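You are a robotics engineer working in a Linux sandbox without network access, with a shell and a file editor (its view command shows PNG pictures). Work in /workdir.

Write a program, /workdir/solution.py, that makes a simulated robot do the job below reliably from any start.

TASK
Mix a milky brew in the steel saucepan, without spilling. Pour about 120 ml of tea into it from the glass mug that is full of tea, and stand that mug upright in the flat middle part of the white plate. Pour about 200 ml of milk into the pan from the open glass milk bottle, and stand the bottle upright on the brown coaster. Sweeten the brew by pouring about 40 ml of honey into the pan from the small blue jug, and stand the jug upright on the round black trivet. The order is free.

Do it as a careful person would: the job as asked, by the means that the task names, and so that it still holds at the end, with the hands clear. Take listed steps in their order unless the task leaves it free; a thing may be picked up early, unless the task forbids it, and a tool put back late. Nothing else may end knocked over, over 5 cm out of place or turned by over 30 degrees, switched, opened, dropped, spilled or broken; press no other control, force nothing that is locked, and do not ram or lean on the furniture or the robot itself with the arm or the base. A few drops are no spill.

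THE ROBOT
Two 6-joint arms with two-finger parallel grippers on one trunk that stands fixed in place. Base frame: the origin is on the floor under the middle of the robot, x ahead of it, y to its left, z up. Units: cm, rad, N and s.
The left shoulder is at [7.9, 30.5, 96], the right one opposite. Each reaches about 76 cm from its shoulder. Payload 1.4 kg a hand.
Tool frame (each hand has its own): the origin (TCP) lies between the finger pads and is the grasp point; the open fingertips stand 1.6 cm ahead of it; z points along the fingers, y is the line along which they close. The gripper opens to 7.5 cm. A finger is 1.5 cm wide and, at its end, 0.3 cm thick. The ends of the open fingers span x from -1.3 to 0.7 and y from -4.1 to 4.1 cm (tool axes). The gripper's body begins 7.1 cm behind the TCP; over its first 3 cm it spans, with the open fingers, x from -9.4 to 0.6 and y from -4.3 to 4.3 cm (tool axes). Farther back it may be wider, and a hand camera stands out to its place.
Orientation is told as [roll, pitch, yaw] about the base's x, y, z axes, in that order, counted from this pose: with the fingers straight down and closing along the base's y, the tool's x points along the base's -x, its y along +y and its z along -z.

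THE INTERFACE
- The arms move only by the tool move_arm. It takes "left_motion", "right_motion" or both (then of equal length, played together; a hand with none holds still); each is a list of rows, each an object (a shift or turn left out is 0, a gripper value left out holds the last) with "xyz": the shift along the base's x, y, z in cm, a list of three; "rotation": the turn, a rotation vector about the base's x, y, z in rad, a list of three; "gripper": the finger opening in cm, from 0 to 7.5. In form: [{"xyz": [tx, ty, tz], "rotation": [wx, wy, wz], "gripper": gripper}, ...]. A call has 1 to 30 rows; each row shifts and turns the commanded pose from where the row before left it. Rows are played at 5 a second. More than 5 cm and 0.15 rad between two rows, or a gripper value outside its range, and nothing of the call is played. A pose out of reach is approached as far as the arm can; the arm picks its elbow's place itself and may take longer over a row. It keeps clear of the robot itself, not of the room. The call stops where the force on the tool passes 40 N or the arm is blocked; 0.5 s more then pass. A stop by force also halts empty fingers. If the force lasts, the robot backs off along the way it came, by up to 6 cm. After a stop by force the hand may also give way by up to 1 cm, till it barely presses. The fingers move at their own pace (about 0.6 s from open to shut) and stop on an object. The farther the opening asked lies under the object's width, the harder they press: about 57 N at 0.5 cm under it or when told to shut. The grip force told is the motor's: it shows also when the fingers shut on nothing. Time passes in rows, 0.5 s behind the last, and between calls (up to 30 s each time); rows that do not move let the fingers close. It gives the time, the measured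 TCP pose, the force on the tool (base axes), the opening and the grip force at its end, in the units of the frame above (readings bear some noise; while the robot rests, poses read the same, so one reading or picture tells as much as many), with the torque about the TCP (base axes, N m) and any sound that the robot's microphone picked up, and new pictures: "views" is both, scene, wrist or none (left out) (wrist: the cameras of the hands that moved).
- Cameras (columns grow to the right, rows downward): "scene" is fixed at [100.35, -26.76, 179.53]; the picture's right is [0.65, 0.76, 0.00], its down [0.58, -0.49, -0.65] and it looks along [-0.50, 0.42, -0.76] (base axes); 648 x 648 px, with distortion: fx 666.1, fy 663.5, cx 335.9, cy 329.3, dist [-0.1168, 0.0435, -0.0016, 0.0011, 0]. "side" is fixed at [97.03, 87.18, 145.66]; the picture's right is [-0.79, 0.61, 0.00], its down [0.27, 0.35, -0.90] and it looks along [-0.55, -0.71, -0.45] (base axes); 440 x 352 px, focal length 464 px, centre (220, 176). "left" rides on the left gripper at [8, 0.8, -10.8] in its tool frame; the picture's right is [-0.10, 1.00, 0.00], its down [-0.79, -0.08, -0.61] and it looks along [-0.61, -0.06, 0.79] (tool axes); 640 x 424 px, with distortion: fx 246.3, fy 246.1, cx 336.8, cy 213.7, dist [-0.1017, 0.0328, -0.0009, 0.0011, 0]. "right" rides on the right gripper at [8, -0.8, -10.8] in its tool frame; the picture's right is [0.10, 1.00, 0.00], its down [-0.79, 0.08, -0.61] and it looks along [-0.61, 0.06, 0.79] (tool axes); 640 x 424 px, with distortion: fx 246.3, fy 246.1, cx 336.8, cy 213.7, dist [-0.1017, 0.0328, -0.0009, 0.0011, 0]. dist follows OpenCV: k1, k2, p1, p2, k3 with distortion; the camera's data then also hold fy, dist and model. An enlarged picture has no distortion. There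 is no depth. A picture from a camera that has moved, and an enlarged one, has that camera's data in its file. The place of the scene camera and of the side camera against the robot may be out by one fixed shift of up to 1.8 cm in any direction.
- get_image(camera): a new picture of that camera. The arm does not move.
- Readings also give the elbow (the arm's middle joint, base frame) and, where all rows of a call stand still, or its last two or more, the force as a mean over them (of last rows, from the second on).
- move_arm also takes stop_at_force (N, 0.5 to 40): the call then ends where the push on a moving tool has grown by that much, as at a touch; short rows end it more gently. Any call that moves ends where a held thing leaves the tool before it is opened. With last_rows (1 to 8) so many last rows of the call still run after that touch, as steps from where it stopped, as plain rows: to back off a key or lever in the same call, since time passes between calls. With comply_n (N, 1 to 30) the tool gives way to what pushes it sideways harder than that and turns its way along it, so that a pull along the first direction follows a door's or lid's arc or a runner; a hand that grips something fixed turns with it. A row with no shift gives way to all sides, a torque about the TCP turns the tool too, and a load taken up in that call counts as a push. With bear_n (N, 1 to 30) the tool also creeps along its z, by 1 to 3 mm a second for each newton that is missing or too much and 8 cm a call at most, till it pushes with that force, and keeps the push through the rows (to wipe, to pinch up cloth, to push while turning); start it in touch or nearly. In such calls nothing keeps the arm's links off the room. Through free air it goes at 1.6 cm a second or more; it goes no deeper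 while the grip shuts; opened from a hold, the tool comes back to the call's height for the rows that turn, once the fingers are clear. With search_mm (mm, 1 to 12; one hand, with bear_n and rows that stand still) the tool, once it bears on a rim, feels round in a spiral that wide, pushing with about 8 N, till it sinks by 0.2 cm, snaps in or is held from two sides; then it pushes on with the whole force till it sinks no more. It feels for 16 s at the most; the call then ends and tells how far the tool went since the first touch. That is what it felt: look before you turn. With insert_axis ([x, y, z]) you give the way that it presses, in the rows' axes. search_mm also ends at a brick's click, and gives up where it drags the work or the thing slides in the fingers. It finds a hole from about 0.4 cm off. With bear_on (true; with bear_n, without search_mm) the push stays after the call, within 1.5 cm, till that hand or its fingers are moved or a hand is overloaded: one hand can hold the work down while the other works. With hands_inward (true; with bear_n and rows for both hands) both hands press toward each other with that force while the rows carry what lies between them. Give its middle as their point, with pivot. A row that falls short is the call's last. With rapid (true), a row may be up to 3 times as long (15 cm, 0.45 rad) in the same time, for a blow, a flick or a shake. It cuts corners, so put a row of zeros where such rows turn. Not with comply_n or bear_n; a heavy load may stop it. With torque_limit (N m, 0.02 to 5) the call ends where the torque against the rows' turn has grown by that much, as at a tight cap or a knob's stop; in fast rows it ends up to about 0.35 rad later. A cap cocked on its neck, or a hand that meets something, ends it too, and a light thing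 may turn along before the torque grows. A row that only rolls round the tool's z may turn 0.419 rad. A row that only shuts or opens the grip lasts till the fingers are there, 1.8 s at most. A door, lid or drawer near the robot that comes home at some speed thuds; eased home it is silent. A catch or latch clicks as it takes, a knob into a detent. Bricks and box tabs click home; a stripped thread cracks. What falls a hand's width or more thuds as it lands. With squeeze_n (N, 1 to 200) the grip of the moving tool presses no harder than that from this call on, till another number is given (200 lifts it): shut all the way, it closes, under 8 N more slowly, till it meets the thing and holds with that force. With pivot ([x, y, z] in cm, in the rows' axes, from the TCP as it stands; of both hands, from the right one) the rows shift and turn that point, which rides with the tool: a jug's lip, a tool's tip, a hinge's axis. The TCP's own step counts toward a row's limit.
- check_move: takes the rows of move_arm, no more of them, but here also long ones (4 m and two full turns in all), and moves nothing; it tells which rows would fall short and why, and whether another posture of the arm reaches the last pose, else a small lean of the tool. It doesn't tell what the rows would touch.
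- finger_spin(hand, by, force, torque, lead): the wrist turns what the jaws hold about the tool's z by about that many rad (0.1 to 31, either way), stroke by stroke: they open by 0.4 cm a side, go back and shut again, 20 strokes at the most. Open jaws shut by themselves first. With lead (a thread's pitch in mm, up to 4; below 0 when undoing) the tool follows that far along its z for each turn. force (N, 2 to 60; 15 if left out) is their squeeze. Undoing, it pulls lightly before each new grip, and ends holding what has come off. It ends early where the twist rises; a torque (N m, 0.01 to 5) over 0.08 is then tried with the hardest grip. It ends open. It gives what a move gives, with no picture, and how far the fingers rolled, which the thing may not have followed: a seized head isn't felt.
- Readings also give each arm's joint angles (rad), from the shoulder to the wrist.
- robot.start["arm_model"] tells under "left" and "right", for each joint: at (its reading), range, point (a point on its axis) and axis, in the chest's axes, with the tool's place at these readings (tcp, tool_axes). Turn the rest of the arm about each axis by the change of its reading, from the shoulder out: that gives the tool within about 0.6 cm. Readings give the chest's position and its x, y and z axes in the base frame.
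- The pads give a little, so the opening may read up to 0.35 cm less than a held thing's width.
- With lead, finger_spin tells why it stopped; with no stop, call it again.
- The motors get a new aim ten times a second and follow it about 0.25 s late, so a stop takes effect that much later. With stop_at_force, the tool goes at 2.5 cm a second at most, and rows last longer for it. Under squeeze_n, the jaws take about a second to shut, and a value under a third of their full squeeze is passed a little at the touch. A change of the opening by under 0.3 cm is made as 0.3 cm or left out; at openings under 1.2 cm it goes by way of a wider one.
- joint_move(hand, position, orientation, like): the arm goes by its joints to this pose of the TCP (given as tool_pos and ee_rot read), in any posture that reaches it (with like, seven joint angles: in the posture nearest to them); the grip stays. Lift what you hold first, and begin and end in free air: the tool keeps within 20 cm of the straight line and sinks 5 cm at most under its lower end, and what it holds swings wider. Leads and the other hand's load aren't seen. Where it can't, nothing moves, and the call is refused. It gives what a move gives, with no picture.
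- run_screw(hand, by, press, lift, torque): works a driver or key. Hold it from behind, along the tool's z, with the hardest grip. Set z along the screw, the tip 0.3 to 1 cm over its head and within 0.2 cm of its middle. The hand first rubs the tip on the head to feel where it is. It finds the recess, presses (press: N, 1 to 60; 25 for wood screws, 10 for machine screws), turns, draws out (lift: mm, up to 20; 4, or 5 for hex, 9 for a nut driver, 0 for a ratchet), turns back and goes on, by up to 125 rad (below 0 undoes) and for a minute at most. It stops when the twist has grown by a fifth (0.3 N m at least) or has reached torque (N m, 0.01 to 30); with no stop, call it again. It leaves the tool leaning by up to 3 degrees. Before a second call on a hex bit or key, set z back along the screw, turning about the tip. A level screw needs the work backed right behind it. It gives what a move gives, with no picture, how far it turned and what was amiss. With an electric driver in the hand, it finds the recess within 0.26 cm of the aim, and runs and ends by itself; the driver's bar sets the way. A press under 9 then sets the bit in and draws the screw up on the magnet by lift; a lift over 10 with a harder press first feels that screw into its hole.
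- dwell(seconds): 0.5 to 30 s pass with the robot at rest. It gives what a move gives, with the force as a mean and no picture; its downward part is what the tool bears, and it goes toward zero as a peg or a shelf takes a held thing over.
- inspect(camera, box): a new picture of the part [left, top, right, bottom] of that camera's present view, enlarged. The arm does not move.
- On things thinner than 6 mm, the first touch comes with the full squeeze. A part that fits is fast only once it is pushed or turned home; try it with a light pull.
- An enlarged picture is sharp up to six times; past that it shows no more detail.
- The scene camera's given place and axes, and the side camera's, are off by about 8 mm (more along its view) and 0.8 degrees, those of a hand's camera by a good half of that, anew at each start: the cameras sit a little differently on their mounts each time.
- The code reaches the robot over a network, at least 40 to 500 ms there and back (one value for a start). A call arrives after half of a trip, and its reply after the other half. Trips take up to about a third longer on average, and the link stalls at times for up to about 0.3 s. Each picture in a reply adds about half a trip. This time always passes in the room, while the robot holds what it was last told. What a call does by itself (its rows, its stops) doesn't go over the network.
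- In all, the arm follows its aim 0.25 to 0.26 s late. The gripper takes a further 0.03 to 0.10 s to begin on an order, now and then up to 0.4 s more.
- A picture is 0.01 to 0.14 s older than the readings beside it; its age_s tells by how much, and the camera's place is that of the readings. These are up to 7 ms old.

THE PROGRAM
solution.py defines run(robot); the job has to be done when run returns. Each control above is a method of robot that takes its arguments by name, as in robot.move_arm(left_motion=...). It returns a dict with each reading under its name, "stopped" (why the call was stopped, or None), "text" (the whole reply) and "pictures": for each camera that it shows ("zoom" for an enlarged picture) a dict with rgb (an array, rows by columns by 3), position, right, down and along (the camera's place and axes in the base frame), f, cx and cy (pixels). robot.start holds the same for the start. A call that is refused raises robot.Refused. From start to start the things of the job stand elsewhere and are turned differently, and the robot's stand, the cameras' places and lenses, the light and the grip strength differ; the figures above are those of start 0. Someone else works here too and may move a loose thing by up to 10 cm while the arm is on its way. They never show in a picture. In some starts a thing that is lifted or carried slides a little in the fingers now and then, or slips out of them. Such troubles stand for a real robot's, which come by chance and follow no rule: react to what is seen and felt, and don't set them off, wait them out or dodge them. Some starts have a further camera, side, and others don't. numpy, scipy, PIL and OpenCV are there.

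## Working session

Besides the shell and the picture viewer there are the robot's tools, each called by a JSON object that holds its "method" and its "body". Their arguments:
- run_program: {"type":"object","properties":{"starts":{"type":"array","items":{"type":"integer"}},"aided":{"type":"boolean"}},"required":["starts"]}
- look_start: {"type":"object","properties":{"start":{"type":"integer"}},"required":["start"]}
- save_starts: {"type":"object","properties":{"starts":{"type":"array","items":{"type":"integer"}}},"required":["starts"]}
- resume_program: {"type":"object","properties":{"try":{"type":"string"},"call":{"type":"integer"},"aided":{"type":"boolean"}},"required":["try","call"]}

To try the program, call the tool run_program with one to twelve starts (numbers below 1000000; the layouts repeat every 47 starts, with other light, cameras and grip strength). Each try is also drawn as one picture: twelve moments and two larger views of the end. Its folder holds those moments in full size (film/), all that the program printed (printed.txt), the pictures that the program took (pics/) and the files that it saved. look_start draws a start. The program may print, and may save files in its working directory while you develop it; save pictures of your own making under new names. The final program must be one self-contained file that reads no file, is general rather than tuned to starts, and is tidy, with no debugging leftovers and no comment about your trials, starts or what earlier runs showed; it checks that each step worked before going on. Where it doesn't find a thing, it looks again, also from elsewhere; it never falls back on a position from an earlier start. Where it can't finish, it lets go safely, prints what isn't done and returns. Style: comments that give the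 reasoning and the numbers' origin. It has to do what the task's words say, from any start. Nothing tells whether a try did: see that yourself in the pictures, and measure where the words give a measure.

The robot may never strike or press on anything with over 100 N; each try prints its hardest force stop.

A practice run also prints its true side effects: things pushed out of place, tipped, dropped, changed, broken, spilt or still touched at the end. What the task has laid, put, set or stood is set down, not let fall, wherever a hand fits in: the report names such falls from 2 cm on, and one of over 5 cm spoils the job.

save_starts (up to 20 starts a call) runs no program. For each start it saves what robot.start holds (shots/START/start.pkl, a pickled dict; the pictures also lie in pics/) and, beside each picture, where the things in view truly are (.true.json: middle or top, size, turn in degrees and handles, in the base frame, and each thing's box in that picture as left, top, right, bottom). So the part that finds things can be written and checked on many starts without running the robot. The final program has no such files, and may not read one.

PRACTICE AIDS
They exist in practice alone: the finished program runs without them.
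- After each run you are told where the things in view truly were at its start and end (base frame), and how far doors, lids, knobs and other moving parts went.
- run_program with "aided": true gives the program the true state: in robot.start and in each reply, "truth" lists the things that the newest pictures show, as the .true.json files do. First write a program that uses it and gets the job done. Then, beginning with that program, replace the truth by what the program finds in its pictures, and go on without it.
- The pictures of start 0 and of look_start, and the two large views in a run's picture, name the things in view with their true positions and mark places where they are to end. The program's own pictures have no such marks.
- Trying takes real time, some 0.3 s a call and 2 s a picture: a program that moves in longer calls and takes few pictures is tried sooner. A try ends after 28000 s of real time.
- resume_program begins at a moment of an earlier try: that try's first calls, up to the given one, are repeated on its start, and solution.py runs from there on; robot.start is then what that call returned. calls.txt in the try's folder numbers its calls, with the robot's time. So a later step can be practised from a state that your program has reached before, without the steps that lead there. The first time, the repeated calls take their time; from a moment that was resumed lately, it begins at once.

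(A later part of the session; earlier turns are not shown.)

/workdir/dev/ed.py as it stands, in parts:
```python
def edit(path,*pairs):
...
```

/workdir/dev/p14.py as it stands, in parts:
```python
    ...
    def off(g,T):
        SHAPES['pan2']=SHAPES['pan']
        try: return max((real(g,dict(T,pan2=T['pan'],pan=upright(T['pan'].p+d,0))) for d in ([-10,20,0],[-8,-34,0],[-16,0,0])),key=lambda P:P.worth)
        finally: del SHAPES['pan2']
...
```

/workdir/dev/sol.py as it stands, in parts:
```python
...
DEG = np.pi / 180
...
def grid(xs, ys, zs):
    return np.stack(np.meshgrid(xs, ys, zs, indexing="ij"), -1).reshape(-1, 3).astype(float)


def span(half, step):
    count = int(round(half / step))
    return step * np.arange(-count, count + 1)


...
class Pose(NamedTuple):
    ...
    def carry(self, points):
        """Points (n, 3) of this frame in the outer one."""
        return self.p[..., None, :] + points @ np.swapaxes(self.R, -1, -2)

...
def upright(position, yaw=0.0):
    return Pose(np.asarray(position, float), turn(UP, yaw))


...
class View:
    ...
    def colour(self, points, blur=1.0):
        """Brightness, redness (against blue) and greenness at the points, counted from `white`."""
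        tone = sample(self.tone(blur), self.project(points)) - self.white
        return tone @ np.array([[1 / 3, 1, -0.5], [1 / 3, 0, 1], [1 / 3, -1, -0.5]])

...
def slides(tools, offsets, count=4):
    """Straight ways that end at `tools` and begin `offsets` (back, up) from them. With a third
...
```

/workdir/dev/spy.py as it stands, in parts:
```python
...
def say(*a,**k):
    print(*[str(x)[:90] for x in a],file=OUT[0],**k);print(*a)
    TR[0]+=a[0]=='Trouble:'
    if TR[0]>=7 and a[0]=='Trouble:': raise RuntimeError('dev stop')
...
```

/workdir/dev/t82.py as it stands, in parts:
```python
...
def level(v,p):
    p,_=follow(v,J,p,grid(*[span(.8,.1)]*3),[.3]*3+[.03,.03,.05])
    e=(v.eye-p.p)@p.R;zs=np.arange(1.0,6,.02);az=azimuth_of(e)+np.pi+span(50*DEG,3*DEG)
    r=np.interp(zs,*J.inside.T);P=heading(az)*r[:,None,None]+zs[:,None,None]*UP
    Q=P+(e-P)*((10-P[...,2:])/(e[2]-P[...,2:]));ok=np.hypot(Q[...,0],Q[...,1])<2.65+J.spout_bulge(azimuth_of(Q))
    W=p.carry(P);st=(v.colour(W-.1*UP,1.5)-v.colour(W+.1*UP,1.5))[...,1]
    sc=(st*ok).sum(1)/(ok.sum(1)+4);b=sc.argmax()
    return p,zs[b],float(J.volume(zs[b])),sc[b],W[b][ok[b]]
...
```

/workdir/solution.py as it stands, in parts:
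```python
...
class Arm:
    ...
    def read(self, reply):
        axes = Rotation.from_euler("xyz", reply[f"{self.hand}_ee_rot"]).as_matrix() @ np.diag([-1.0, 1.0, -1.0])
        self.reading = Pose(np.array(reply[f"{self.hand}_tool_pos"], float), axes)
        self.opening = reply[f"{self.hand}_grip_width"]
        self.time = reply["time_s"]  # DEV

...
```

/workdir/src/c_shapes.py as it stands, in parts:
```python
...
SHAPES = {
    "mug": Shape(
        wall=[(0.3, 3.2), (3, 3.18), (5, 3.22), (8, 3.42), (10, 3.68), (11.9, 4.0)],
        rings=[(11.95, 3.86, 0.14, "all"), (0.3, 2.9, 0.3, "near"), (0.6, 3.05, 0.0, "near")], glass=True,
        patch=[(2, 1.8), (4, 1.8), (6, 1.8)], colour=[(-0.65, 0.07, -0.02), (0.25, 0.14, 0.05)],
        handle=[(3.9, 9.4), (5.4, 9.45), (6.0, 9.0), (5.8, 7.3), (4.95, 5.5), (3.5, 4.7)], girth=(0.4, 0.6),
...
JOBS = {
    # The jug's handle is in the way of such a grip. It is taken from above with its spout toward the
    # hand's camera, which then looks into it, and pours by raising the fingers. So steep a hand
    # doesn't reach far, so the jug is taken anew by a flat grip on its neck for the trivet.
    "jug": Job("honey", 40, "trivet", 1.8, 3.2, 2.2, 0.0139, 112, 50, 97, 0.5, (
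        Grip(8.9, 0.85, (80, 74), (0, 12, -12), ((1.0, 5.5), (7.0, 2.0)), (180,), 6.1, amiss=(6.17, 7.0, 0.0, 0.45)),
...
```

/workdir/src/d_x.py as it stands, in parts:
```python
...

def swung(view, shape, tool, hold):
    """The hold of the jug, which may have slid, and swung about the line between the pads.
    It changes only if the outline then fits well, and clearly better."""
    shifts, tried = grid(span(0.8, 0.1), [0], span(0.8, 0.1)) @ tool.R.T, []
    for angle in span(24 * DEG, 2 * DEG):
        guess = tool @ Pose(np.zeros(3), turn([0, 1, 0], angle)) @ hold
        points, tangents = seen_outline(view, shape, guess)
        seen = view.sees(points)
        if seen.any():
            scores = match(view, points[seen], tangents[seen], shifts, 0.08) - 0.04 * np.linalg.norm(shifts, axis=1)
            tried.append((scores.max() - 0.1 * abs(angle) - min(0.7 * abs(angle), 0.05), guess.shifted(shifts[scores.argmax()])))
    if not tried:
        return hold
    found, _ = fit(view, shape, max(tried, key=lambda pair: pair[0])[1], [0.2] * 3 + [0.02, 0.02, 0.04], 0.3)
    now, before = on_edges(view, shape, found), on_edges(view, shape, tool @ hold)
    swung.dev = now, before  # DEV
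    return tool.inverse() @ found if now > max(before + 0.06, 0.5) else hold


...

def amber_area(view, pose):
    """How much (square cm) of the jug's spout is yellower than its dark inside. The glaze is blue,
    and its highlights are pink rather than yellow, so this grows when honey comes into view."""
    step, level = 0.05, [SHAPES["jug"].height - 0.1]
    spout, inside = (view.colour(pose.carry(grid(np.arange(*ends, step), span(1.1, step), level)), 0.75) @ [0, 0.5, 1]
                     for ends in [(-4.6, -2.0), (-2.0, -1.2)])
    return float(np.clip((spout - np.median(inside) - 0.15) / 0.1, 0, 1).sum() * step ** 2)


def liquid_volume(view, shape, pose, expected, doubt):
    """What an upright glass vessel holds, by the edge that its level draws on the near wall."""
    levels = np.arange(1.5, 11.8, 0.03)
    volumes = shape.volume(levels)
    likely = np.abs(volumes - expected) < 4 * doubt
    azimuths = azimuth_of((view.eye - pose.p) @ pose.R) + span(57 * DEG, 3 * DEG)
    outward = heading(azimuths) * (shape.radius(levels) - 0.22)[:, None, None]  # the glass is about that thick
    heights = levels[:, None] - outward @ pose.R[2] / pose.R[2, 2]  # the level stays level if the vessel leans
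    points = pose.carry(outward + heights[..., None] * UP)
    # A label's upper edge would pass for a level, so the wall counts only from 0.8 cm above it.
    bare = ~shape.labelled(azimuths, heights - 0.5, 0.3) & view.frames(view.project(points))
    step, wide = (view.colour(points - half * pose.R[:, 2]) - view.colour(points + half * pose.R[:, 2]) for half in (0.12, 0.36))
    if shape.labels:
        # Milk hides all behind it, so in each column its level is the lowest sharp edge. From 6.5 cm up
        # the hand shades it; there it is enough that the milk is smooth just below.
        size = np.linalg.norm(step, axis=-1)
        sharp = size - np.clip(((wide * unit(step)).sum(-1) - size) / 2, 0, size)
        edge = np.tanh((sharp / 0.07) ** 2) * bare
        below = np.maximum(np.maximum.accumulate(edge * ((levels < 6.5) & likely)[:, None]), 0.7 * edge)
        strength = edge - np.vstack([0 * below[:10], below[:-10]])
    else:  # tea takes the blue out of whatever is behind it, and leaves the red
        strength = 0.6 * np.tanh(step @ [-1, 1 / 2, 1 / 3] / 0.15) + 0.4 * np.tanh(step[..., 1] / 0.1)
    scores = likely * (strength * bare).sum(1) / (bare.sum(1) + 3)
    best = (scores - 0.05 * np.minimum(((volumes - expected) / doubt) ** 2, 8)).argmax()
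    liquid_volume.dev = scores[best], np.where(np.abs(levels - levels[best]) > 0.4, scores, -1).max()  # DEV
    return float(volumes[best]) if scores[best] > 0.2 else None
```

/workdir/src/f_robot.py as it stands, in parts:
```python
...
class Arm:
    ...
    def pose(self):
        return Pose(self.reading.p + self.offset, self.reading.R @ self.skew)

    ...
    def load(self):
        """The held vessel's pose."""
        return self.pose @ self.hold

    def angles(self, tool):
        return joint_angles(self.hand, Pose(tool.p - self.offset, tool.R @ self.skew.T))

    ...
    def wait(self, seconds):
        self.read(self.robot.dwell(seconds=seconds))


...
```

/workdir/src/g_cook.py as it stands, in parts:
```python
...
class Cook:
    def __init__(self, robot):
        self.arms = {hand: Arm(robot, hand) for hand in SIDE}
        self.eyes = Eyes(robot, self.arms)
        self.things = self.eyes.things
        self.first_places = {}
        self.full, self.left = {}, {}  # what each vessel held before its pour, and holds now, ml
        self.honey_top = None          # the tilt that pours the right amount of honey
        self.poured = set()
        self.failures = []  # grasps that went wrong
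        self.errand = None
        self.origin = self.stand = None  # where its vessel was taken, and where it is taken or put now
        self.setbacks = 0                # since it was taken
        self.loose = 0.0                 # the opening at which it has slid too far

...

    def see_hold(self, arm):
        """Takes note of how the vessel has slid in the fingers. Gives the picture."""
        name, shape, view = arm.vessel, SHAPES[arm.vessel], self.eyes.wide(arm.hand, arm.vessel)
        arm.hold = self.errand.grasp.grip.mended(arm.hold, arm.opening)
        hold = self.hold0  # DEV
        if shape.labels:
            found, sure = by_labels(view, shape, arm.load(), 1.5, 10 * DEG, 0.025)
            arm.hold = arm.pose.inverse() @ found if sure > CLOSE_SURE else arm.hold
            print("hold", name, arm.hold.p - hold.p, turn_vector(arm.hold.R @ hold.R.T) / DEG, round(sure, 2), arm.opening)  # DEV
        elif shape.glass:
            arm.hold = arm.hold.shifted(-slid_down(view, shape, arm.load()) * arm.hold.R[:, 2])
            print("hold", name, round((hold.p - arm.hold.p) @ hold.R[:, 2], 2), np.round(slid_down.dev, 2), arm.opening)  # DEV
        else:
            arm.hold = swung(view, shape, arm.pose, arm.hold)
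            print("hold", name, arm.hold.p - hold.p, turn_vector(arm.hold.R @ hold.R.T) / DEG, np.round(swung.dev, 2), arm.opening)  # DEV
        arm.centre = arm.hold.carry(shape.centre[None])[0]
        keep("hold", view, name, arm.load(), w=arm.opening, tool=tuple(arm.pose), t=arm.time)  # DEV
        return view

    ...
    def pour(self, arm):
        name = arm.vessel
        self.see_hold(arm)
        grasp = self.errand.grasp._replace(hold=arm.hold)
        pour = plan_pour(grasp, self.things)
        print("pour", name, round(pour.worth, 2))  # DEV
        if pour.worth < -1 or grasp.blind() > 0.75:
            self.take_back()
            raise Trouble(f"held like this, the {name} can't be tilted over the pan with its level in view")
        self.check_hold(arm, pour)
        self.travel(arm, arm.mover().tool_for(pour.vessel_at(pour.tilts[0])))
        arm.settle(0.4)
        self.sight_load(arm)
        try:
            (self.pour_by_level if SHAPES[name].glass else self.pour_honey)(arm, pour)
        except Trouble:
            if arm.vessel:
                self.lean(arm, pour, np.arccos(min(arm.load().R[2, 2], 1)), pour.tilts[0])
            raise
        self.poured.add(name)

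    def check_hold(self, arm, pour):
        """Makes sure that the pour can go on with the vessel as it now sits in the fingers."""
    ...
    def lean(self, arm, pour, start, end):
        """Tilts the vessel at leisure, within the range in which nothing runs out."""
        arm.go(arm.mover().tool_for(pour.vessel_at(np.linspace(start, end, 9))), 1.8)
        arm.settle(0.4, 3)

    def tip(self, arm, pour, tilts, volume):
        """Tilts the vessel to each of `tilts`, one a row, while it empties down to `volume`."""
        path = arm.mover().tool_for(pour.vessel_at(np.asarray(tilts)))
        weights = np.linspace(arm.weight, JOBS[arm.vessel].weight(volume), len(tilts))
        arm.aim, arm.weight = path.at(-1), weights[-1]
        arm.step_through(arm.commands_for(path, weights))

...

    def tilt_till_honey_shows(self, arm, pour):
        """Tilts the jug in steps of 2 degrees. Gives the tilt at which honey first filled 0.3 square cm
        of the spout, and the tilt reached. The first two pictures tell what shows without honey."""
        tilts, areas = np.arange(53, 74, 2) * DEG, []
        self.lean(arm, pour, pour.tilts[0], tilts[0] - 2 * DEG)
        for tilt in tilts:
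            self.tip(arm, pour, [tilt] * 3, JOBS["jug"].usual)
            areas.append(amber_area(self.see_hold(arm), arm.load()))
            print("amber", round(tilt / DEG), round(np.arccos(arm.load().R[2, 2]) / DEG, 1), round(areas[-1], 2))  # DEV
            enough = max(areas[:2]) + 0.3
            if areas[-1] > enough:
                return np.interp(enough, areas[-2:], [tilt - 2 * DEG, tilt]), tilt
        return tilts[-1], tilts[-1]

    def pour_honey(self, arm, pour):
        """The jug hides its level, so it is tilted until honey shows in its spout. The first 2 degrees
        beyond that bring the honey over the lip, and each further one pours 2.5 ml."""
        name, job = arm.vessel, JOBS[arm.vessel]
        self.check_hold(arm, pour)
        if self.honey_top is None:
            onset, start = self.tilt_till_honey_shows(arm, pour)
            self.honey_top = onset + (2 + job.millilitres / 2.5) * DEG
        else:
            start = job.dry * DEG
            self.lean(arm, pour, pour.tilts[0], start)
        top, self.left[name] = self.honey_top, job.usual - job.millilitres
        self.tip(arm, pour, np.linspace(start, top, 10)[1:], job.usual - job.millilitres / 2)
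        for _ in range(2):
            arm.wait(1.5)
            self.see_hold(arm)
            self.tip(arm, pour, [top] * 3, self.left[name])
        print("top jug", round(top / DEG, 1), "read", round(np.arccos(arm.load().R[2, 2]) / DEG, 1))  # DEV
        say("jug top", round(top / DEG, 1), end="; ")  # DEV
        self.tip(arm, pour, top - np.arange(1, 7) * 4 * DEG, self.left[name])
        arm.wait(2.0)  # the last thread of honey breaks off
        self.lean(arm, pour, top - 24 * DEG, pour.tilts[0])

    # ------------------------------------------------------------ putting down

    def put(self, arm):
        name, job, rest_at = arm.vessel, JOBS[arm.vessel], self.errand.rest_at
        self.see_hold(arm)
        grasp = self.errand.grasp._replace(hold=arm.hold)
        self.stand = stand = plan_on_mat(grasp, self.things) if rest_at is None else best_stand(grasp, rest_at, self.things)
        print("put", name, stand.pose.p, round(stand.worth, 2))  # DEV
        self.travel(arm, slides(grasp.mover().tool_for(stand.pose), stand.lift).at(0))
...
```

```bash
cd /workdir/dev; cp -r ../src src_034; PYTHONPATH=. python3 - <<'EOF'
from ed import edit
edit('d_x.py',
("def swung(view, shape, tool, hold):\n    \"\"\"The hold of the jug, which may have slid, and swung about the line between the pads.\n    It changes only if the outline then fits well, and clearly better.\"\"\"",
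 "def swung(view, shape, tool, hold, gain):\n    \"\"\"The hold of the jug, which may have slid, and swung about the line between the pads.\n    It changes only if the outline then fits well, and better by `gain`.\"\"\""),
("max(before + 0.06, 0.5)","max(before + gain, 0.5)"),
("def amber_area(","def liquid_volume(",'''def spout_tints(view, pose):
    """How much yellower than its dark inside the jug's spout is, every 0.05 cm over the mouth."""
    mouth = grid(np.arange(-4.4, -1.2, 0.05), span(1.1, 0.05), [SHAPES["jug"].height - 0.1])
    tints = view.colour(pose.carry(mouth), 0.75) @ [0, 0.5, 1]
    return tints - np.median(tints[mouth[:, 0] > -2])


def honey_onset(tilts, tints):
    """The tilt at which honey came into the spout, or None if it hasn't yet. The first picture tells
    the glaze's own highlights. Honey that flows adds 0.7 to 1.1 to the tint, by the light and the
    camera, and its yellowest 0.075 square cm pass 60 % of that within half a degree of one level."""
    yellows = np.sort(np.array(tints) - tints[0])[:, -30]
    enough = 0.6 * max(yellows.max(), 0.7)
    first = (yellows > enough).argmax()
    return np.interp(enough, yellows[first - 1:first + 1], tilts[first - 1:first + 1]) if first else None


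'''))
edit('g_cook.py',
("    def see_hold(self, arm):","    def see_hold(self, arm, gain=0.06):"),
("swung(view, shape, arm.pose, arm.hold)","swung(view, shape, arm.pose, arm.hold, gain)"),
("np.arccos(min(arm.load().R[2, 2], 1)), pour.tilts[0])","arm.tilt(), pour.tilts[0])"),
("    def tilt_till_honey_shows(","    # ------------------------------------------------------------ putting down",'''    def pour_honey(self, arm, pour):
        """The jug hides its level, and the hand's true tilt is some degrees off. So the jug is tilted a
        degree at a time while the hand's camera watches its spout, and the amount is counted from the
        tilt at which honey comes into it: usually 63.5 degrees. The next 2.2 degrees bring the honey
        over the lip, and each further one pours 4.8 ml, as the level in the jug tells afterward."""
        name, job = arm.vessel, JOBS[arm.vessel]
        beyond, resumed = (2.2 + job.millilitres / 4.8) * DEG, self.honey_onset is not None
        tilt, tilts, tints = 55 * DEG, [], []
        self.check_hold(arm, pour)
        self.lean(arm, pour, pour.tilts[0], tilt)
        while True:
            # The first look takes any better fit, so that the later ones only follow true slides.
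            view = self.see_hold(arm, 0.06 if tilts else 0.0)
            tilts.append(arm.tilt())
            tints.append(spout_tints(view, arm.load()))
            if not resumed:
                self.honey_onset = honey_onset(tilts, tints)
            lack = (self.honey_onset or 63.5 * DEG) + beyond - arm.tilt()
            print("honey", round(tilt / DEG, 1), round(arm.tilt() / DEG, 1), round(np.sort(tints[-1] - tints[0])[-30], 2), round(lack / DEG, 1))  # DEV
            if lack < 0.3 * DEG or tilt >= pour.tilts[-1]:
                break
            tilt += min(lack, DEG)
            self.tip(arm, pour, [tilt] * 2, job.usual)
        arm.wait(6.0)  # till the stream has thinned to drops
        self.left[name] = job.usual - job.millilitres
        say("jug onset", self.honey_onset and round(self.honey_onset / DEG, 1), "top", round(arm.tilt() / DEG, 1), end="; ")  # DEV
        self.tip(arm, pour, tilt - np.arange(1, 7) * 4 * DEG, self.left[name])
        arm.wait(2.0)  # the last thread of honey breaks off
        self.lean(arm, pour, tilt - 24 * DEG, pour.tilts[0])

'''),
("        self.honey_top = None          # the tilt that pours the right amount of honey","        self.honey_onset = None        # the tilt at which honey came into the jug's spout"))
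edit('f_robot.py',
("    def angles(self, tool):",'''    def tilt(self):
        """The held vessel's angle from upright."""
        return float(np.arccos(min(self.load().R[2, 2], 1)))

    def angles(self, tool):'''))
edit('c_shapes.py',("0.0139, 112, 50, 97, 0.5","0.0139, 108, 50, 86, 0.5"))
EOF
grep -n "amber\|honey_top" ../src/*.py; cat ed.py; grep -n "steepest" ../src/*.py
```

```text
def edit(path,*pairs):
    path='/workdir/src/'+path if '/' not in path else path
    s=open(path).read()
    for p in pairs:
        if len(p)==2:
            assert s.count(p[0])==1,(path,p[0],s.count(p[0]));s=s.replace(*p)
        else:
            a=s.index(p[0]);b=s.index(p[1],a) if p[1] else len(s);s=s[:a]+p[2]+s[b:]
    open(path,'w').write(s)
../src/c_shapes.py:237:    steepest: float  # the largest tilt that the pour may need, degrees
../src/e_plan.py:277:        tilts = np.r_[np.linspace(first, job.dry, 4)[:-1], np.linspace(job.dry, job.steepest, 6)] * DEG
```

```bash
cd /workdir/dev; cat build.sh; wc -l ../src/*.py; ./build.sh spy.py p11.py; python3 -c "import ast;ast.parse(open('/workdir/solution.py').read())"; cat p11.py; cat spy.py
```

```text
#!/bin/bash
cd /workdir/src; cat [a-g]_*.py > ../dev/sol.py; cat ../dev/sol.py "${@/#/../dev/}" > ../solution.py
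   108 ../src/a_head.py
   146 ../src/b_arm.py
   268 ../src/c_shapes.py
   425 ../src/d_vision.py
    89 ../src/d_x.py
   352 ../src/e_plan.py
   363 ../src/f_robot.py
   487 ../src/g_cook.py
  2238 total
def main(robot):
    C=Cook(robot)
    _s=C.survey
    def survey():
        _s()
        if robot.truth and not hasattr(C,'told'):
            C.told=1
            for n,p in C.things.items(): print('map',n,p.p-robot.truth[n].p,round(wrap(azimuth_of(p.R[:,0])-azimuth_of(robot.truth[n].R[:,0]))/DEG))
    C.survey=survey
    C.work()
    say('t',round(max(a.time for a in C.arms.values())),'calls',len(LOG))


# ---- development wrapper
import pickle, sys, traceback, time
WAIT={}
np.set_printoptions(precision=2, suppress=True, linewidth=220)
exec('''NAMES={'glass mug':'mug','steel saucepan':'pan','glass milk bottle':'bottle','milk jug':'jug','white plate':'plate','coaster':'coaster','trivet':'trivet'}''')
def truth_map(truth):
    T={}
    for t in truth or []:
        n=NAMES.get(t['name'])
        if not n or n in T: continue
        c=np.array(t.get('centre',t.get('top')),float);y=np.radians(t['yaw'])
        c=c-heading(y)*{'mug':1.2,'pan':9.2,'jug':1.85}.get(n,0);c[2]=t['foot_top_z'][0] if 'foot_top_z' in t else 90
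        T[n]=upright(c,y)
    return T
LOG=[];OUT=[sys.stdout];VIEWS=[]
TR=[0]
def say(*a,**k):
    print(*[str(x)[:90] for x in a],file=OUT[0],**k);print(*a)
    TR[0]+=a[0]=='Trouble:'
    if TR[0]>=7 and a[0]=='Trouble:': raise RuntimeError('dev stop')
def jpg(rgb): return cv2.imencode('.jpg',rgb,[cv2.IMWRITE_JPEG_QUALITY,96,cv2.IMWRITE_JPEG_SAMPLING_FACTOR,cv2.IMWRITE_JPEG_SAMPLING_FACTOR_444])[1]
def keep(tag,view,name=None,pose=None,**more):
    "log a view with a fitted pose"
    if not hasattr(view,'_jpg'): view._jpg=jpg(view.rgb)
    VIEWS.append(dict(tag=tag,call=len(LOG),jpg=view._jpg,cam=tuple(view.camera),focal=view.focal,centre=view.centre,dist=view.dist,white=view.white,
        screens=view.screens.astype(np.float32),name=name,pose=None if pose is None else tuple(pose),**more))
    return len(VIEWS)-1
class Spy:
    def __init__(s,robot): s._r=robot;s.start=robot.start;s.Refused=robot.Refused;s.truth=truth_map(robot.start.get('truth'));s.raw=robot.start.get('truth')
    def __getattr__(s,k):
        f=getattr(s._r,k)
        def g(**kw):
            if len(LOG)>760: raise RuntimeError('dev cap')
            t0=time.time();r=f(**kw);WAIT[k]=WAIT.get(k,0)+time.time()-t0;s.last=r;LOG.append((k,kw,{a:b for a,b in r.items() if a!='pictures'}))
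            if r.get('truth'): s.truth.update(truth_map(r['truth']));s.raw=r['truth']
            if k=='move_arm':
                h='left' if 'left_motion' in kw else 'right'
                print(f"   #{len(LOG)} t={r['time_s']} {h} n={len(kw[h+'_motion'])}",np.array(r[h+'_tool_pos']),'F',np.array(r[h+'_contact_force']),'w',r[h+'_grip_width'],r[h+'_grasp_force'],r['stopped'] or '',
                      *[f'{a}: {b}' for a,b in r.items() if not a.startswith(('left_','right_','chest')) and a not in('pictures','text','time_s','stopped','truth') and 'allow a turn' not in a])
            return r
        return g
_run=globals().get('run')
def run(robot):
    OUT[0]=sys.stdout;sys.stdout=open('out.txt','w')
    try: (globals().get('main') or _run)(Spy(robot))
    except Exception: traceback.print_exc(file=sys.stdout);print(traceback.format_exc(limit=-2)[-400:],file=OUT[0])
    print('wait',{k:round(v) for k,v in WAIT.items()},'cpu',round(time.process_time()))
    pickle.dump((LOG,VIEWS),open('log.pkl','wb'));sys.stdout.close();sys.stdout=OUT[0]
```

```bash
cd /workdir/src; cat g_cook.py
```

```text
# ---------------------------------------------------------------- the job

CLOSE_SURE = 0.4  # SURE for a hand's camera at close range, where glass shows few edges
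ERRANDS = 16      # in all; seven do when nothing goes wrong
TROUBLES = 12     # after so many it gives up
LOOKOUTS = (-8 * DEG, -24 * DEG, 10 * DEG)  # swings of the arm, one after the other if a thing isn't found


class Cook:
    def __init__(self, robot):
        self.arms = {hand: Arm(robot, hand) for hand in SIDE}
        self.eyes = Eyes(robot, self.arms)
        self.things = self.eyes.things
        self.first_places = {}
        self.full, self.left = {}, {}  # what each vessel held before its pour, and holds now, ml
        self.honey_onset = None        # the tilt at which honey came into the jug's spout
        self.poured = set()
        self.failures = []  # grasps that went wrong
        self.errand = None
        self.origin = self.stand = None  # where its vessel was taken, and where it is taken or put now
        self.setbacks = 0                # since it was taken
        self.loose = 0.0                 # the opening at which it has slid too far

    # ------------------------------------------------------------ getting about

    def fold(self, arm):
        """Takes the arm from its first pose to behind the worktop's edge. The fingers may stand
        close to the things, so they first go straight back at their own height."""
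        out = hanging(arm.hand, SIDE[arm.hand] * azimuth_of(arm.pose.p - shoulder(arm.hand))).p
        arm.go(chain(Pose(np.r_[out[:2], arm.pose.p[2]], arm.pose.R), Pose(out, arm.pose.R)))
        arm.go(sweep(arm.hand, arm.aim, hanging(arm.hand, PARKED)))

    def travel(self, arm, end, watch=True):
        """Goes to that pose, and checks after each leg that no one has moved anything."""
        if self.is_parked(arm):
            arm.go(sweep(arm.hand, arm.aim, lookout(arm.hand)))
        mover = arm.mover()
        legs, safe = mover.route(arm.aim, end, self.things, max(0.6 - 0.25 * self.setbacks, 0.1))
        print("travel", mover.dev, len(legs))  # DEV
        if watch and not safe:
            raise Trouble(f"the {arm.hand} arm finds no clear way")
        for leg in legs:
            opening = arm.opening
            arm.go(leg, 2.4 if arm.vessel is None else 1.6)
            if watch and arm.vessel and abs(arm.opening - opening) > 0.25:
                raise Trouble(f"the {arm.vessel} has slid in the fingers")
            moved = watch and self.eyes.refresh()
            if moved:
                raise Trouble(f"not where it was: {', '.join(moved)}")

    @staticmethod
    def is_parked(arm):
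        return np.linalg.norm(arm.aim.p - hanging(arm.hand, PARKED).p) < 8

    def park(self, arm):
        if not self.is_parked(arm):
            self.travel(arm, lookout(arm.hand), watch=False)
            arm.go(sweep(arm.hand, arm.aim, hanging(arm.hand, PARKED)))

    def survey(self):
        """Completes the map, and brings it and all cameras into line with the arms' readings."""
        eyes = self.eyes
        for swing in LOOKOUTS:
            anywhere = swing != LOOKOUTS[0]
            eyes.search_missing("scene", anywhere)
            for arm in self.arms.values():
                arm.go(sweep(arm.hand, arm.aim, lookout(arm.hand, swing)))
            shifts = [shift for shift in map(eyes.calibrate_hand, self.arms.values()) if shift is not None]
            if shifts:
                eyes.shift_map(-np.mean(shifts, 0) * [1, 1, 0])
            eyes.calibrate_side()
            for camera in eyes.fixed + list(SIDE):
                eyes.search_missing(camera, anywhere)
            for name in self.things:
                if not SHAPES[name].flat and name not in eyes.settled:
                    eyes.face(name, ["scene", *SIDE])
            for arm in self.arms.values():
                self.park(arm)
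            if not eyes.missing():
                break
        self.first_places = {**self.things, **self.first_places}

    # ------------------------------------------------------------ taking

    def aim_at(self, arm, name):
        """Finds the vessel from where the hand will come at it. It stands upright where the map has
        it, so what the hand's camera sees otherwise is the error of the arm's reading."""
        shape, pose, tilt = SHAPES[name], self.things[name], 0.05
        if shape.glass:  # its faint outline tells the lean poorly; the room behind it mostly does better
            twist, tilt = plumb(self.eyes.wide(arm.hand)), 0.03
            print("plumb", None if twist is None else turn_vector(twist) / DEG)  # DEV
            if twist is not None:
                arm.mend(twist, np.zeros(3))
                tilt = 0.005
        view = self.eyes.close(arm.hand, name, pose, 2.5)
        found, sure = locate(view, shape, pose, 2.5, 0.005 if shape.labels else tilt)
        if shape.labels:
            found, sure = by_labels(view, shape, faced(view, shape, found), 2.0, 15 * DEG, tilt)
        keep("aim", view, name, found, sure=sure)  # DEV
        print("aim", found.p - pose.p, found.R[:2, 2] / DEG, wrap(azimuth_of(found.R[:, 0]) - azimuth_of(pose.R[:, 0])) / DEG, round(sure, 2))  # DEV
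        if sure < CLOSE_SURE:
            raise Trouble(f"the {arm.hand} hand doesn't see the {name} before it")
        twist = turn(np.cross(found.R[:, 2], UP))
        arm.mend(twist, pose.p - arm.pose.p - twist @ (found.p - arm.pose.p))
        if name != "mug":  # whose clear handle shows better from above
            self.things[name] = upright(pose.p, azimuth_of(found.R[:, 0]))
            if shape.spout and np.linalg.norm(turn_vector(self.things[name].R @ pose.R.T)) > 8 * DEG:
                raise Trouble(f"the {name} is turned otherwise than it seemed")

    def home_in(self, arm, name):
        """The same from nearer by, for the shift alone."""
        shape, pose = SHAPES[name], self.things[name]
        view = self.eyes.close(arm.hand, name, pose, 0.8)
        if shape.labels:
            found, sure = by_labels(view, shape, pose, 0.8, 6 * DEG, 0.005)
        else:
            found, sure = follow(view, shape, pose, grid(*[span(0.6, 0.1)] * 3), [0.3] * 3 + [0.01, 0.01, 0.05])
        keep("home", view, name, found, sure=sure)  # DEV
        print("home", found.p - pose.p, found.R[:2, 2] / DEG, round(sure, 2))  # DEV
        if sure < CLOSE_SURE:
            raise Trouble(f"the {arm.hand} hand has lost sight of the {name}")
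        arm.mend(np.eye(3), middle_of(shape, pose) - middle_of(shape, found))

    def take(self, grasp):
        arm, name, shape = self.arms[grasp.hand], grasp.vessel, SHAPES[grasp.vessel]
        self.eyes.settled.discard(name)
        stand = best_stand(grasp, self.things[name], self.things, [JOBS[name].mat])
        self.stand, self.origin, self.setbacks = stand, stand.pose, 0
        goal = grasp.mover().tool_for(stand.pose)
        above = goal.shifted(stand.rise * UP)
        away = slides(above, stand.way).at(0).p - above.p
        self.travel(arm, above.shifted(away))
        arm.settle(0.4)
        self.aim_at(arm, name)
        stops = [(above.shifted(share * away), 0.2) for share in (0.8, 0.4, 0.0)]
        stops += [(goal.shifted(share * stand.rise * UP), 0.12) for share in (0.8, 0.4, 0.0) if stand.rise]
        for stop, within in stops:
            arm.go(stop, 1.0, keep_trim=True)
            arm.settle(within)
            self.home_in(arm, name)
        arm.go(goal, 1.0, keep_trim=True)
        arm.settle()
        self.shut_on(arm, grasp)
        arm.weight = JOBS[name].weight(self.left.get(name))
        arm.go(arm.aim, 0.8)
        arm.go(slides(arm.aim, stand.lift).at(slice(None, None, -1)), 0.8)
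        self.see_hold(arm)

    def shut_on(self, arm, grasp):
        """Shuts the fingers. Their opening tells whether they hold the vessel where they should."""
        name, shape = grasp.vessel, SHAPES[grasp.vessel]
        arm.grip(0)
        print("shut", name, arm.opening)  # DEV
        low, high, forward, up = grasp.grip.amiss or (0, 0, 0, 0)
        if low < arm.opening < high:
            arm.grip(OPEN)
            arm.go(arm.aim.shifted(forward * heading(azimuth_of(arm.aim.R[:, 2])) + up * UP), 0.5, keep_trim=True)
            arm.settle(0.1, 2)
            arm.grip(0)
            print("shut again", name, arm.opening)  # DEV
        self.loose = min(grasp.grip.loose, arm.opening - 0.1)
        if abs(arm.opening - grasp.grip.width) > 0.7:
            raise Trouble(f"the fingers shut to {arm.opening} cm on the {name}")
        hold = arm.pose.inverse() @ self.things.pop(name)
        axis = hold.p + grasp.grip.height * hold.R[:, 2]
        arm.vessel, arm.hold = name, hold.shifted(-axis * [0, 1, 0])  # the pads have centred it
        arm.centre = arm.hold.carry(shape.centre[None])[0]
        self.hold0 = arm.hold  # DEV
        self.see_hold(arm)

    def see_hold(self, arm, gain=0.06):
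        """Takes note of how the vessel has slid in the fingers. Gives the picture."""
        name, shape, view = arm.vessel, SHAPES[arm.vessel], self.eyes.wide(arm.hand, arm.vessel)
        arm.hold = self.errand.grasp.grip.mended(arm.hold, arm.opening)
        hold = self.hold0  # DEV
        if shape.labels:
            found, sure = by_labels(view, shape, arm.load(), 1.5, 10 * DEG, 0.025)
            arm.hold = arm.pose.inverse() @ found if sure > CLOSE_SURE else arm.hold
            print("hold", name, arm.hold.p - hold.p, turn_vector(arm.hold.R @ hold.R.T) / DEG, round(sure, 2), arm.opening)  # DEV
        elif shape.glass:
            arm.hold = arm.hold.shifted(-slid_down(view, shape, arm.load()) * arm.hold.R[:, 2])
            print("hold", name, round((hold.p - arm.hold.p) @ hold.R[:, 2], 2), np.round(slid_down.dev, 2), arm.opening)  # DEV
        else:
            arm.hold = swung(view, shape, arm.pose, arm.hold, gain)
            print("hold", name, arm.hold.p - hold.p, turn_vector(arm.hold.R @ hold.R.T) / DEG, np.round(swung.dev, 2), arm.opening)  # DEV
        arm.centre = arm.hold.carry(shape.centre[None])[0]
        keep("hold", view, name, arm.load(), w=arm.opening, tool=tuple(arm.pose), t=arm.time)  # DEV
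        return view

    def sight_load(self, arm):
        """Mends the arm's reading under its load. The room behind a glass vessel tells the hand's lean.
        Each fixed camera tells the vessel's place across its line of sight, to 0.4 cm; the reading
        itself is good to 2 cm, and to 0.6 cm in height."""
        name, shape, aim = arm.vessel, SHAPES[arm.vessel], arm.aim
        view = self.see_hold(arm)
        twist = plumb(self.eyes.screened(view, None)) if shape.glass else None
        print("plumb held", None if twist is None else turn_vector(twist) / DEG)  # DEV
        if twist is not None:
            arm.mend(twist, np.zeros(3))
        load = arm.load()
        middle, weights, pull = middle_of(shape, load), np.diag(np.array([2.0, 2.0, 0.6]) ** -2), np.zeros(3)
        for camera in self.eyes.fixed:
            if shown(self.eyes.expected(camera, name), shape, load) > 0.4:
                view = self.eyes.close(camera, name, load, 3)
                found, sure = pinpoint(view, shape, load, 2.0, 0.04)
                keep("load " + camera, view, arm.vessel, found, sure=sure, load=tuple(load))  # DEV
                print("load", camera, middle_of(shape, found) - middle, found.R[:2, 2] / DEG, load.R[:2, 2] / DEG, round(sure, 2))  # DEV
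                if sure > SURE - 0.1:
                    sight = unit(middle - view.eye)
                    across = (np.eye(3) - np.outer(sight, sight)) / 0.4 ** 2
                    weights, pull = weights + across, pull + across @ (middle_of(shape, found) - middle)
        print("load shift", np.linalg.solve(weights, pull))  # DEV
        arm.mend(np.eye(3), np.linalg.solve(weights, pull))
        arm.go(aim, 0.8, keep_trim=True)

    # ------------------------------------------------------------ pouring

    def pour(self, arm):
        name = arm.vessel
        self.see_hold(arm)
        grasp = self.errand.grasp._replace(hold=arm.hold)
        pour = plan_pour(grasp, self.things)
        print("pour", name, round(pour.worth, 2))  # DEV
        if pour.worth < -1 or grasp.blind() > 0.75:
            self.take_back()
            raise Trouble(f"held like this, the {name} can't be tilted over the pan with its level in view")
        self.check_hold(arm, pour)
        self.travel(arm, arm.mover().tool_for(pour.vessel_at(pour.tilts[0])))
        arm.settle(0.4)
        self.sight_load(arm)
        try:
            (self.pour_by_level if SHAPES[name].glass else self.pour_honey)(arm, pour)
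        except Trouble:
            if arm.vessel:
                self.lean(arm, pour, arm.tilt(), pour.tilts[0])
            raise
        self.poured.add(name)

    def check_hold(self, arm, pour):
        """Makes sure that the pour can go on with the vessel as it now sits in the fingers."""
        if arm.opening < self.loose or self.errand.grasp._replace(hold=arm.hold).slid() > 2.2:
            self.take_back()
            raise Trouble(f"the {arm.vessel} has slid too far in the fingers, and is to be taken anew")
        mover = arm.mover()
        if mover.clearance(mover.tool_for(pour.vessel_at(pour.tilts)), self.things) < min(pour.worth, 0) - 1.5:
            raise Trouble(f"the {arm.vessel} has swung in the fingers, and needs another way of pouring")

    def take_back(self):
        """Changes the errand: the vessel is to go back to where it came from."""
        self.errand = self.errand._replace(pours=False, rest_at=self.origin)

    def lean(self, arm, pour, start, end):
        """Tilts the vessel at leisure, within the range in which nothing runs out."""
        arm.go(arm.mover().tool_for(pour.vessel_at(np.linspace(start, end, 9))), 1.8)
        arm.settle(0.4, 3)

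    def tip(self, arm, pour, tilts, volume):
        """Tilts the vessel to each of `tilts`, one a row, while it empties down to `volume`."""
        path = arm.mover().tool_for(pour.vessel_at(np.asarray(tilts)))
        weights = np.linspace(arm.weight, JOBS[arm.vessel].weight(volume), len(tilts))
        arm.aim, arm.weight = path.at(-1), weights[-1]
        arm.step_through(arm.commands_for(path, weights))

    def gauge(self, arm, expected, doubt):
        """What the upright vessel holds, ml, given what it should hold and how doubtful that is."""
        arm.wait(1.0)
        view = self.see_hold(arm)
        volume = liquid_volume(view, SHAPES[arm.vessel], arm.load(), expected, doubt)
        keep("gauge", view, arm.vessel, arm.load(), expected=expected, doubt=doubt, volume=volume)  # DEV
        print("gauge", arm.vessel, round(expected), volume and round(volume), np.round(liquid_volume.dev, 2))  # DEV
        return volume

    def pour_by_level(self, arm, pour):
        """Pours in portions. The vessel's shape tells the tilt that leaves a given amount in it, but
        the hand's true tilt is some degrees off, and a degree is 7 ml of tea or 16 ml of milk. So a
        little over half is poured first, and the level after it tells how far off the tilt is."""
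        name, shape, job = arm.vessel, SHAPES[arm.vessel], JOBS[arm.vessel]
        tilts = np.arange(110, 30, -0.5) * DEG
        stays = shape.retained(tilts)
        ready, rate, usual = {"mug": (42, 1.5, 1.5), "bottle": (70, 0.8, 4.0)}[name] * np.array(DEG)
        held, bias = self.left.get(name, job.usual), usual
        self.left[name] = self.gauge(arm, held, 0.25 * job.millilitres if name in self.full else 0.05 * job.usual) or held
        goal = self.full.setdefault(name, self.left[name]) - job.millilitres
        for _ in range(4):
            held = self.left[name]
            if held - goal < 0.08 * job.millilitres:
                break
            expected = held - 0.6 * job.millilitres if held - goal > 0.8 * job.millilitres else goal
            top = np.interp(expected, stays, tilts) + bias
            self.check_hold(arm, pour)
            self.lean(arm, pour, pour.tilts[0], ready)
            self.left[name] = expected
            # A brisk tilt makes a stream that leaves the lip instead of running down the wall.
            self.tip(arm, pour, np.r_[np.linspace(ready, top - 10 * rate, 4)[1:], top - rate * np.arange(10)[::-1], top, top], expected)
            print("top", name, round(top / DEG, 1), "read", round(np.arccos(arm.load().R[2, 2]) / DEG, 1))  # DEV
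            self.tip(arm, pour, top - np.array([4, 11, 18, 25, 30, 33]) * DEG, expected)
            self.lean(arm, pour, top - 33 * DEG, pour.tilts[0])
            self.left[name] = self.gauge(arm, expected, 0.25 * job.millilitres) or expected
            arm.weight = job.weight(self.left[name])
            bias = top - np.interp(self.left[name], stays, tilts) + 2 * DEG * (held - self.left[name] < 5)
            bias = np.clip(bias, usual - 6 * DEG, usual + 6 * DEG)  # the hand is no farther off than that
        say(name, round(self.full[name]), "->", round(self.full[name] - self.left[name]), "bias", round(bias / DEG, 1), end="; ")  # DEV

    def pour_honey(self, arm, pour):
        """The jug hides its level, and the hand's true tilt is some degrees off. So the jug is tilted a
        degree at a time while the hand's camera watches its spout, and the amount is counted from the
        tilt at which honey comes into it: usually 63.5 degrees. The next 2.2 degrees bring the honey
        over the lip, and each further one pours 4.8 ml, as the level in the jug tells afterward."""
        name, job = arm.vessel, JOBS[arm.vessel]
        beyond, resumed = (2.2 + job.millilitres / 4.8) * DEG, self.honey_onset is not None
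        tilt, tilts, tints = 55 * DEG, [], []
        self.check_hold(arm, pour)
        self.lean(arm, pour, pour.tilts[0], tilt)
        while True:
            # The first look takes any better fit, so that the later ones only follow true slides.
            view = self.see_hold(arm, 0.06 if tilts else 0.0)
            tilts.append(arm.tilt())
            tints.append(spout_tints(view, arm.load()))
            if not resumed:
                self.honey_onset = honey_onset(tilts, tints)
            lack = (self.honey_onset or 63.5 * DEG) + beyond - arm.tilt()
            print("honey", round(tilt / DEG, 1), round(arm.tilt() / DEG, 1), round(np.sort(tints[-1] - tints[0])[-30], 2), round(lack / DEG, 1))  # DEV
            if lack < 0.3 * DEG or tilt >= pour.tilts[-1]:
                break
            tilt += min(lack, DEG)
            self.tip(arm, pour, [tilt] * 2, job.usual)
        arm.wait(6.0)  # till the stream has thinned to drops
        self.left[name] = job.usual - job.millilitres
        say("jug onset", self.honey_onset and round(self.honey_onset / DEG, 1), "top", round(arm.tilt() / DEG, 1), end="; ")  # DEV
        self.tip(arm, pour, tilt - np.arange(1, 7) * 4 * DEG, self.left[name])
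        arm.wait(2.0)  # the last thread of honey breaks off
        self.lean(arm, pour, tilt - 24 * DEG, pour.tilts[0])

    # ------------------------------------------------------------ putting down

    def put(self, arm):
        name, job, rest_at = arm.vessel, JOBS[arm.vessel], self.errand.rest_at
        self.see_hold(arm)
        grasp = self.errand.grasp._replace(hold=arm.hold)
        self.stand = stand = plan_on_mat(grasp, self.things) if rest_at is None else best_stand(grasp, rest_at, self.things)
        print("put", name, stand.pose.p, round(stand.worth, 2))  # DEV
        self.travel(arm, slides(grasp.mover().tool_for(stand.pose), stand.lift).at(0))
        arm.settle(0.4)
        self.sight_load(arm)
        goal = arm.mover().tool_for(stand.pose)
        arm.go(chain(slides(goal, stand.lift).at(slice(1, -1)), goal.shifted(0.8 * UP)), 0.8)
        arm.settle(0.25)
        # The hand stops making up for the weight as it sinks, so whatever is below takes it over.
        path, weights = line(arm.aim, goal.shifted(-0.7 * UP), 10), np.linspace(1.3, 0, 10).clip(0, 1) * arm.weight
        arm.aim, arm.weight = path.at(-1), 0.0
        arm.step_through(arm.commands_for(path, weights))
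        load = arm.load()
        print("down", load.p - stand.pose.p, load.R[:2, 2] / DEG, round(arm.borne(), 1))  # DEV
        # A vessel that has slid down in the fingers touches early, and one that has slid up late.
        if not -1.5 < load.p[2] - stand.pose.p[2] < 2.0 + 0.5 * self.setbacks:
            arm.weight = job.weight(self.left.get(name))
            raise Trouble(f"the {name} came down {load.p[2] - stand.pose.p[2]:.1f} cm off the height of its place")
        arm.go(arm.pose, 0.5)
        self.things[name] = upright(np.r_[load.p[:2], stand.pose.p[2]], azimuth_of(load.R[:, 0]))
        arm.vessel = None
        self.withdraw(arm)
        self.eyes.confirm(name)
        if self.on_mat(name):
            self.eyes.settled.add(name)

    def withdraw(self, arm):
        """Opens the hand, draws it off the way that was planned for this grip, and parks the arm."""
        arm.weight = 0.0
        arm.grip(OPEN)
        above = arm.aim.shifted(self.stand.rise * UP)
        arm.go(slides(above, self.stand.way).at(slice(None, None, -1)), 1.0)
        self.park(arm)

    # ------------------------------------------------------------ the course of the job

    def on_mat(self, name):
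        job = JOBS[name]
        return (name in self.things and job.mat in self.things
                and np.hypot(*(self.things[name].p - self.things[job.mat].p)[:2]) < job.leeway + 2.0)

    def unfinished(self):
        return [name for name in JOBS if name not in self.poured or not self.on_mat(name)]

    def preference(self, grasp):
        """What counts for a grasp besides room: that it hasn't failed."""
        return -0.3 * sum(other.hand == grasp.hand and np.allclose(other.hold.R, grasp.hold.R) for other in self.failures)

    def plan(self, name, things):
        # The strip of worktop that the jug first stands in is bare, and so are the vessels' first places.
        spots = [pose.p * [1, 1, 0] + COUNTER * UP for name, pose in self.first_places.items() if name in JOBS]
        strip = self.first_places.get("jug", things[name]).p + grid([0], span(24, 6), [0])
        return plan_errand(name, things, name not in self.poured, np.vstack([strip, *spots]), self.preference)

    def choose(self):
        """The next errand: in the order of JOBS, unless the first vessel is hemmed in, and would be
        less so with another one on its mat already."""
        names = [name for name in self.unfinished() if not {name, "pan", JOBS[name].mat} & set(self.eyes.missing())]
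        options = []
        for name in names:
            errand = self.plan(name, self.things)
            worth = errand.tightest()
            if options:
                later = {**self.things, name: plan_on_mat(errand.grasp, self.things).pose}
                worth = min(worth, self.plan(names[0], later).tightest()) - 0.2
            print("errand", name, round(errand.worth, 2), round(worth, 2), errand.grasp.hand, errand.grasp.grip.height, errand.pours, errand.rest_at and errand.rest_at.p)  # DEV
            options.append((worth, errand))
            if worth > 0.5:
                break
        feasible = [option for option in options if option[1].tightest() > -0.9]
        return max(feasible, key=lambda option: option[0])[1] if feasible else None

    def holder(self):
        return next((arm for arm in self.arms.values() if arm.vessel), None)

    def recover(self):
        """After trouble, a vessel that is still held stays so, but after the third setback, or if
        something isn't found again, it is to go back. Empty hands draw off, and the map is made anew."""
        if self.holder():
            self.setbacks += 1
            for camera in self.eyes.fixed:
                self.eyes.search_missing(camera)
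            if self.setbacks > 2 or self.eyes.missed:
                self.take_back()
            return
        name = None
        if self.errand:
            arm, name = self.arms[self.errand.grasp.hand], self.errand.grasp.vessel
            if arm.lost:  # it is looked for below where it was
                load, arm.lost = arm.lost[1], None
                self.things[name] = upright(np.r_[load.p[:2], self.eyes.height_at(name, load.p)], azimuth_of(load.R[:, 0]))
            self.failures.append(self.errand.grasp)
            if arm.opening < OPEN - 0.3 or (name in self.things and np.hypot(*(self.things[name].p - arm.pose.p)[:2]) < 6):
                self.withdraw(arm)
        for arm in self.arms.values():
            if self.eyes.missing() and not self.is_parked(arm):
                arm.go(arm.aim.shifted(max(lookout(arm.hand).p[2] - arm.aim.p[2], 0) * UP))  # above whatever is lost
            self.park(arm)
        if name in self.things:
            self.eyes.confirm(name)
        self.eyes.refresh()
        self.survey()

    def run_errand(self):
        """Carries on with the vessel in hand, or takes the next. Tells whether there was one."""
        arm = self.holder()
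        if arm is None:
            self.eyes.refresh()
            if self.eyes.missing():
                self.survey()
            self.errand = self.choose()
            if self.errand is None:
                return False
            arm = self.arms[self.errand.grasp.hand]
            self.take(self.errand.grasp)
        if self.errand.pours and arm.vessel not in self.poured:
            self.pour(arm)
        self.put(arm)
        return True

    def begin(self):
        for arm in self.arms.values():
            self.fold(arm)
        self.survey()

    def work(self):
        prepare, errands, troubles = self.begin, 0, 0
        while (errands < ERRANDS and troubles < TROUBLES) or (self.holder() and troubles < TROUBLES + 4):
            if troubles >= TROUBLES:
                self.take_back()
            try:
                if prepare:
                    prepare()
                prepare = None
                if not self.run_errand():
                    break
                errands += 1
            except Trouble as trouble:
                say("Trouble:", trouble)  # DEV
                prepare, troubles = self.recover, troubles + 1
        for name in self.unfinished():
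            say("Not done:", name)  # DEV


def run(robot):
    Cook(robot).work()
```

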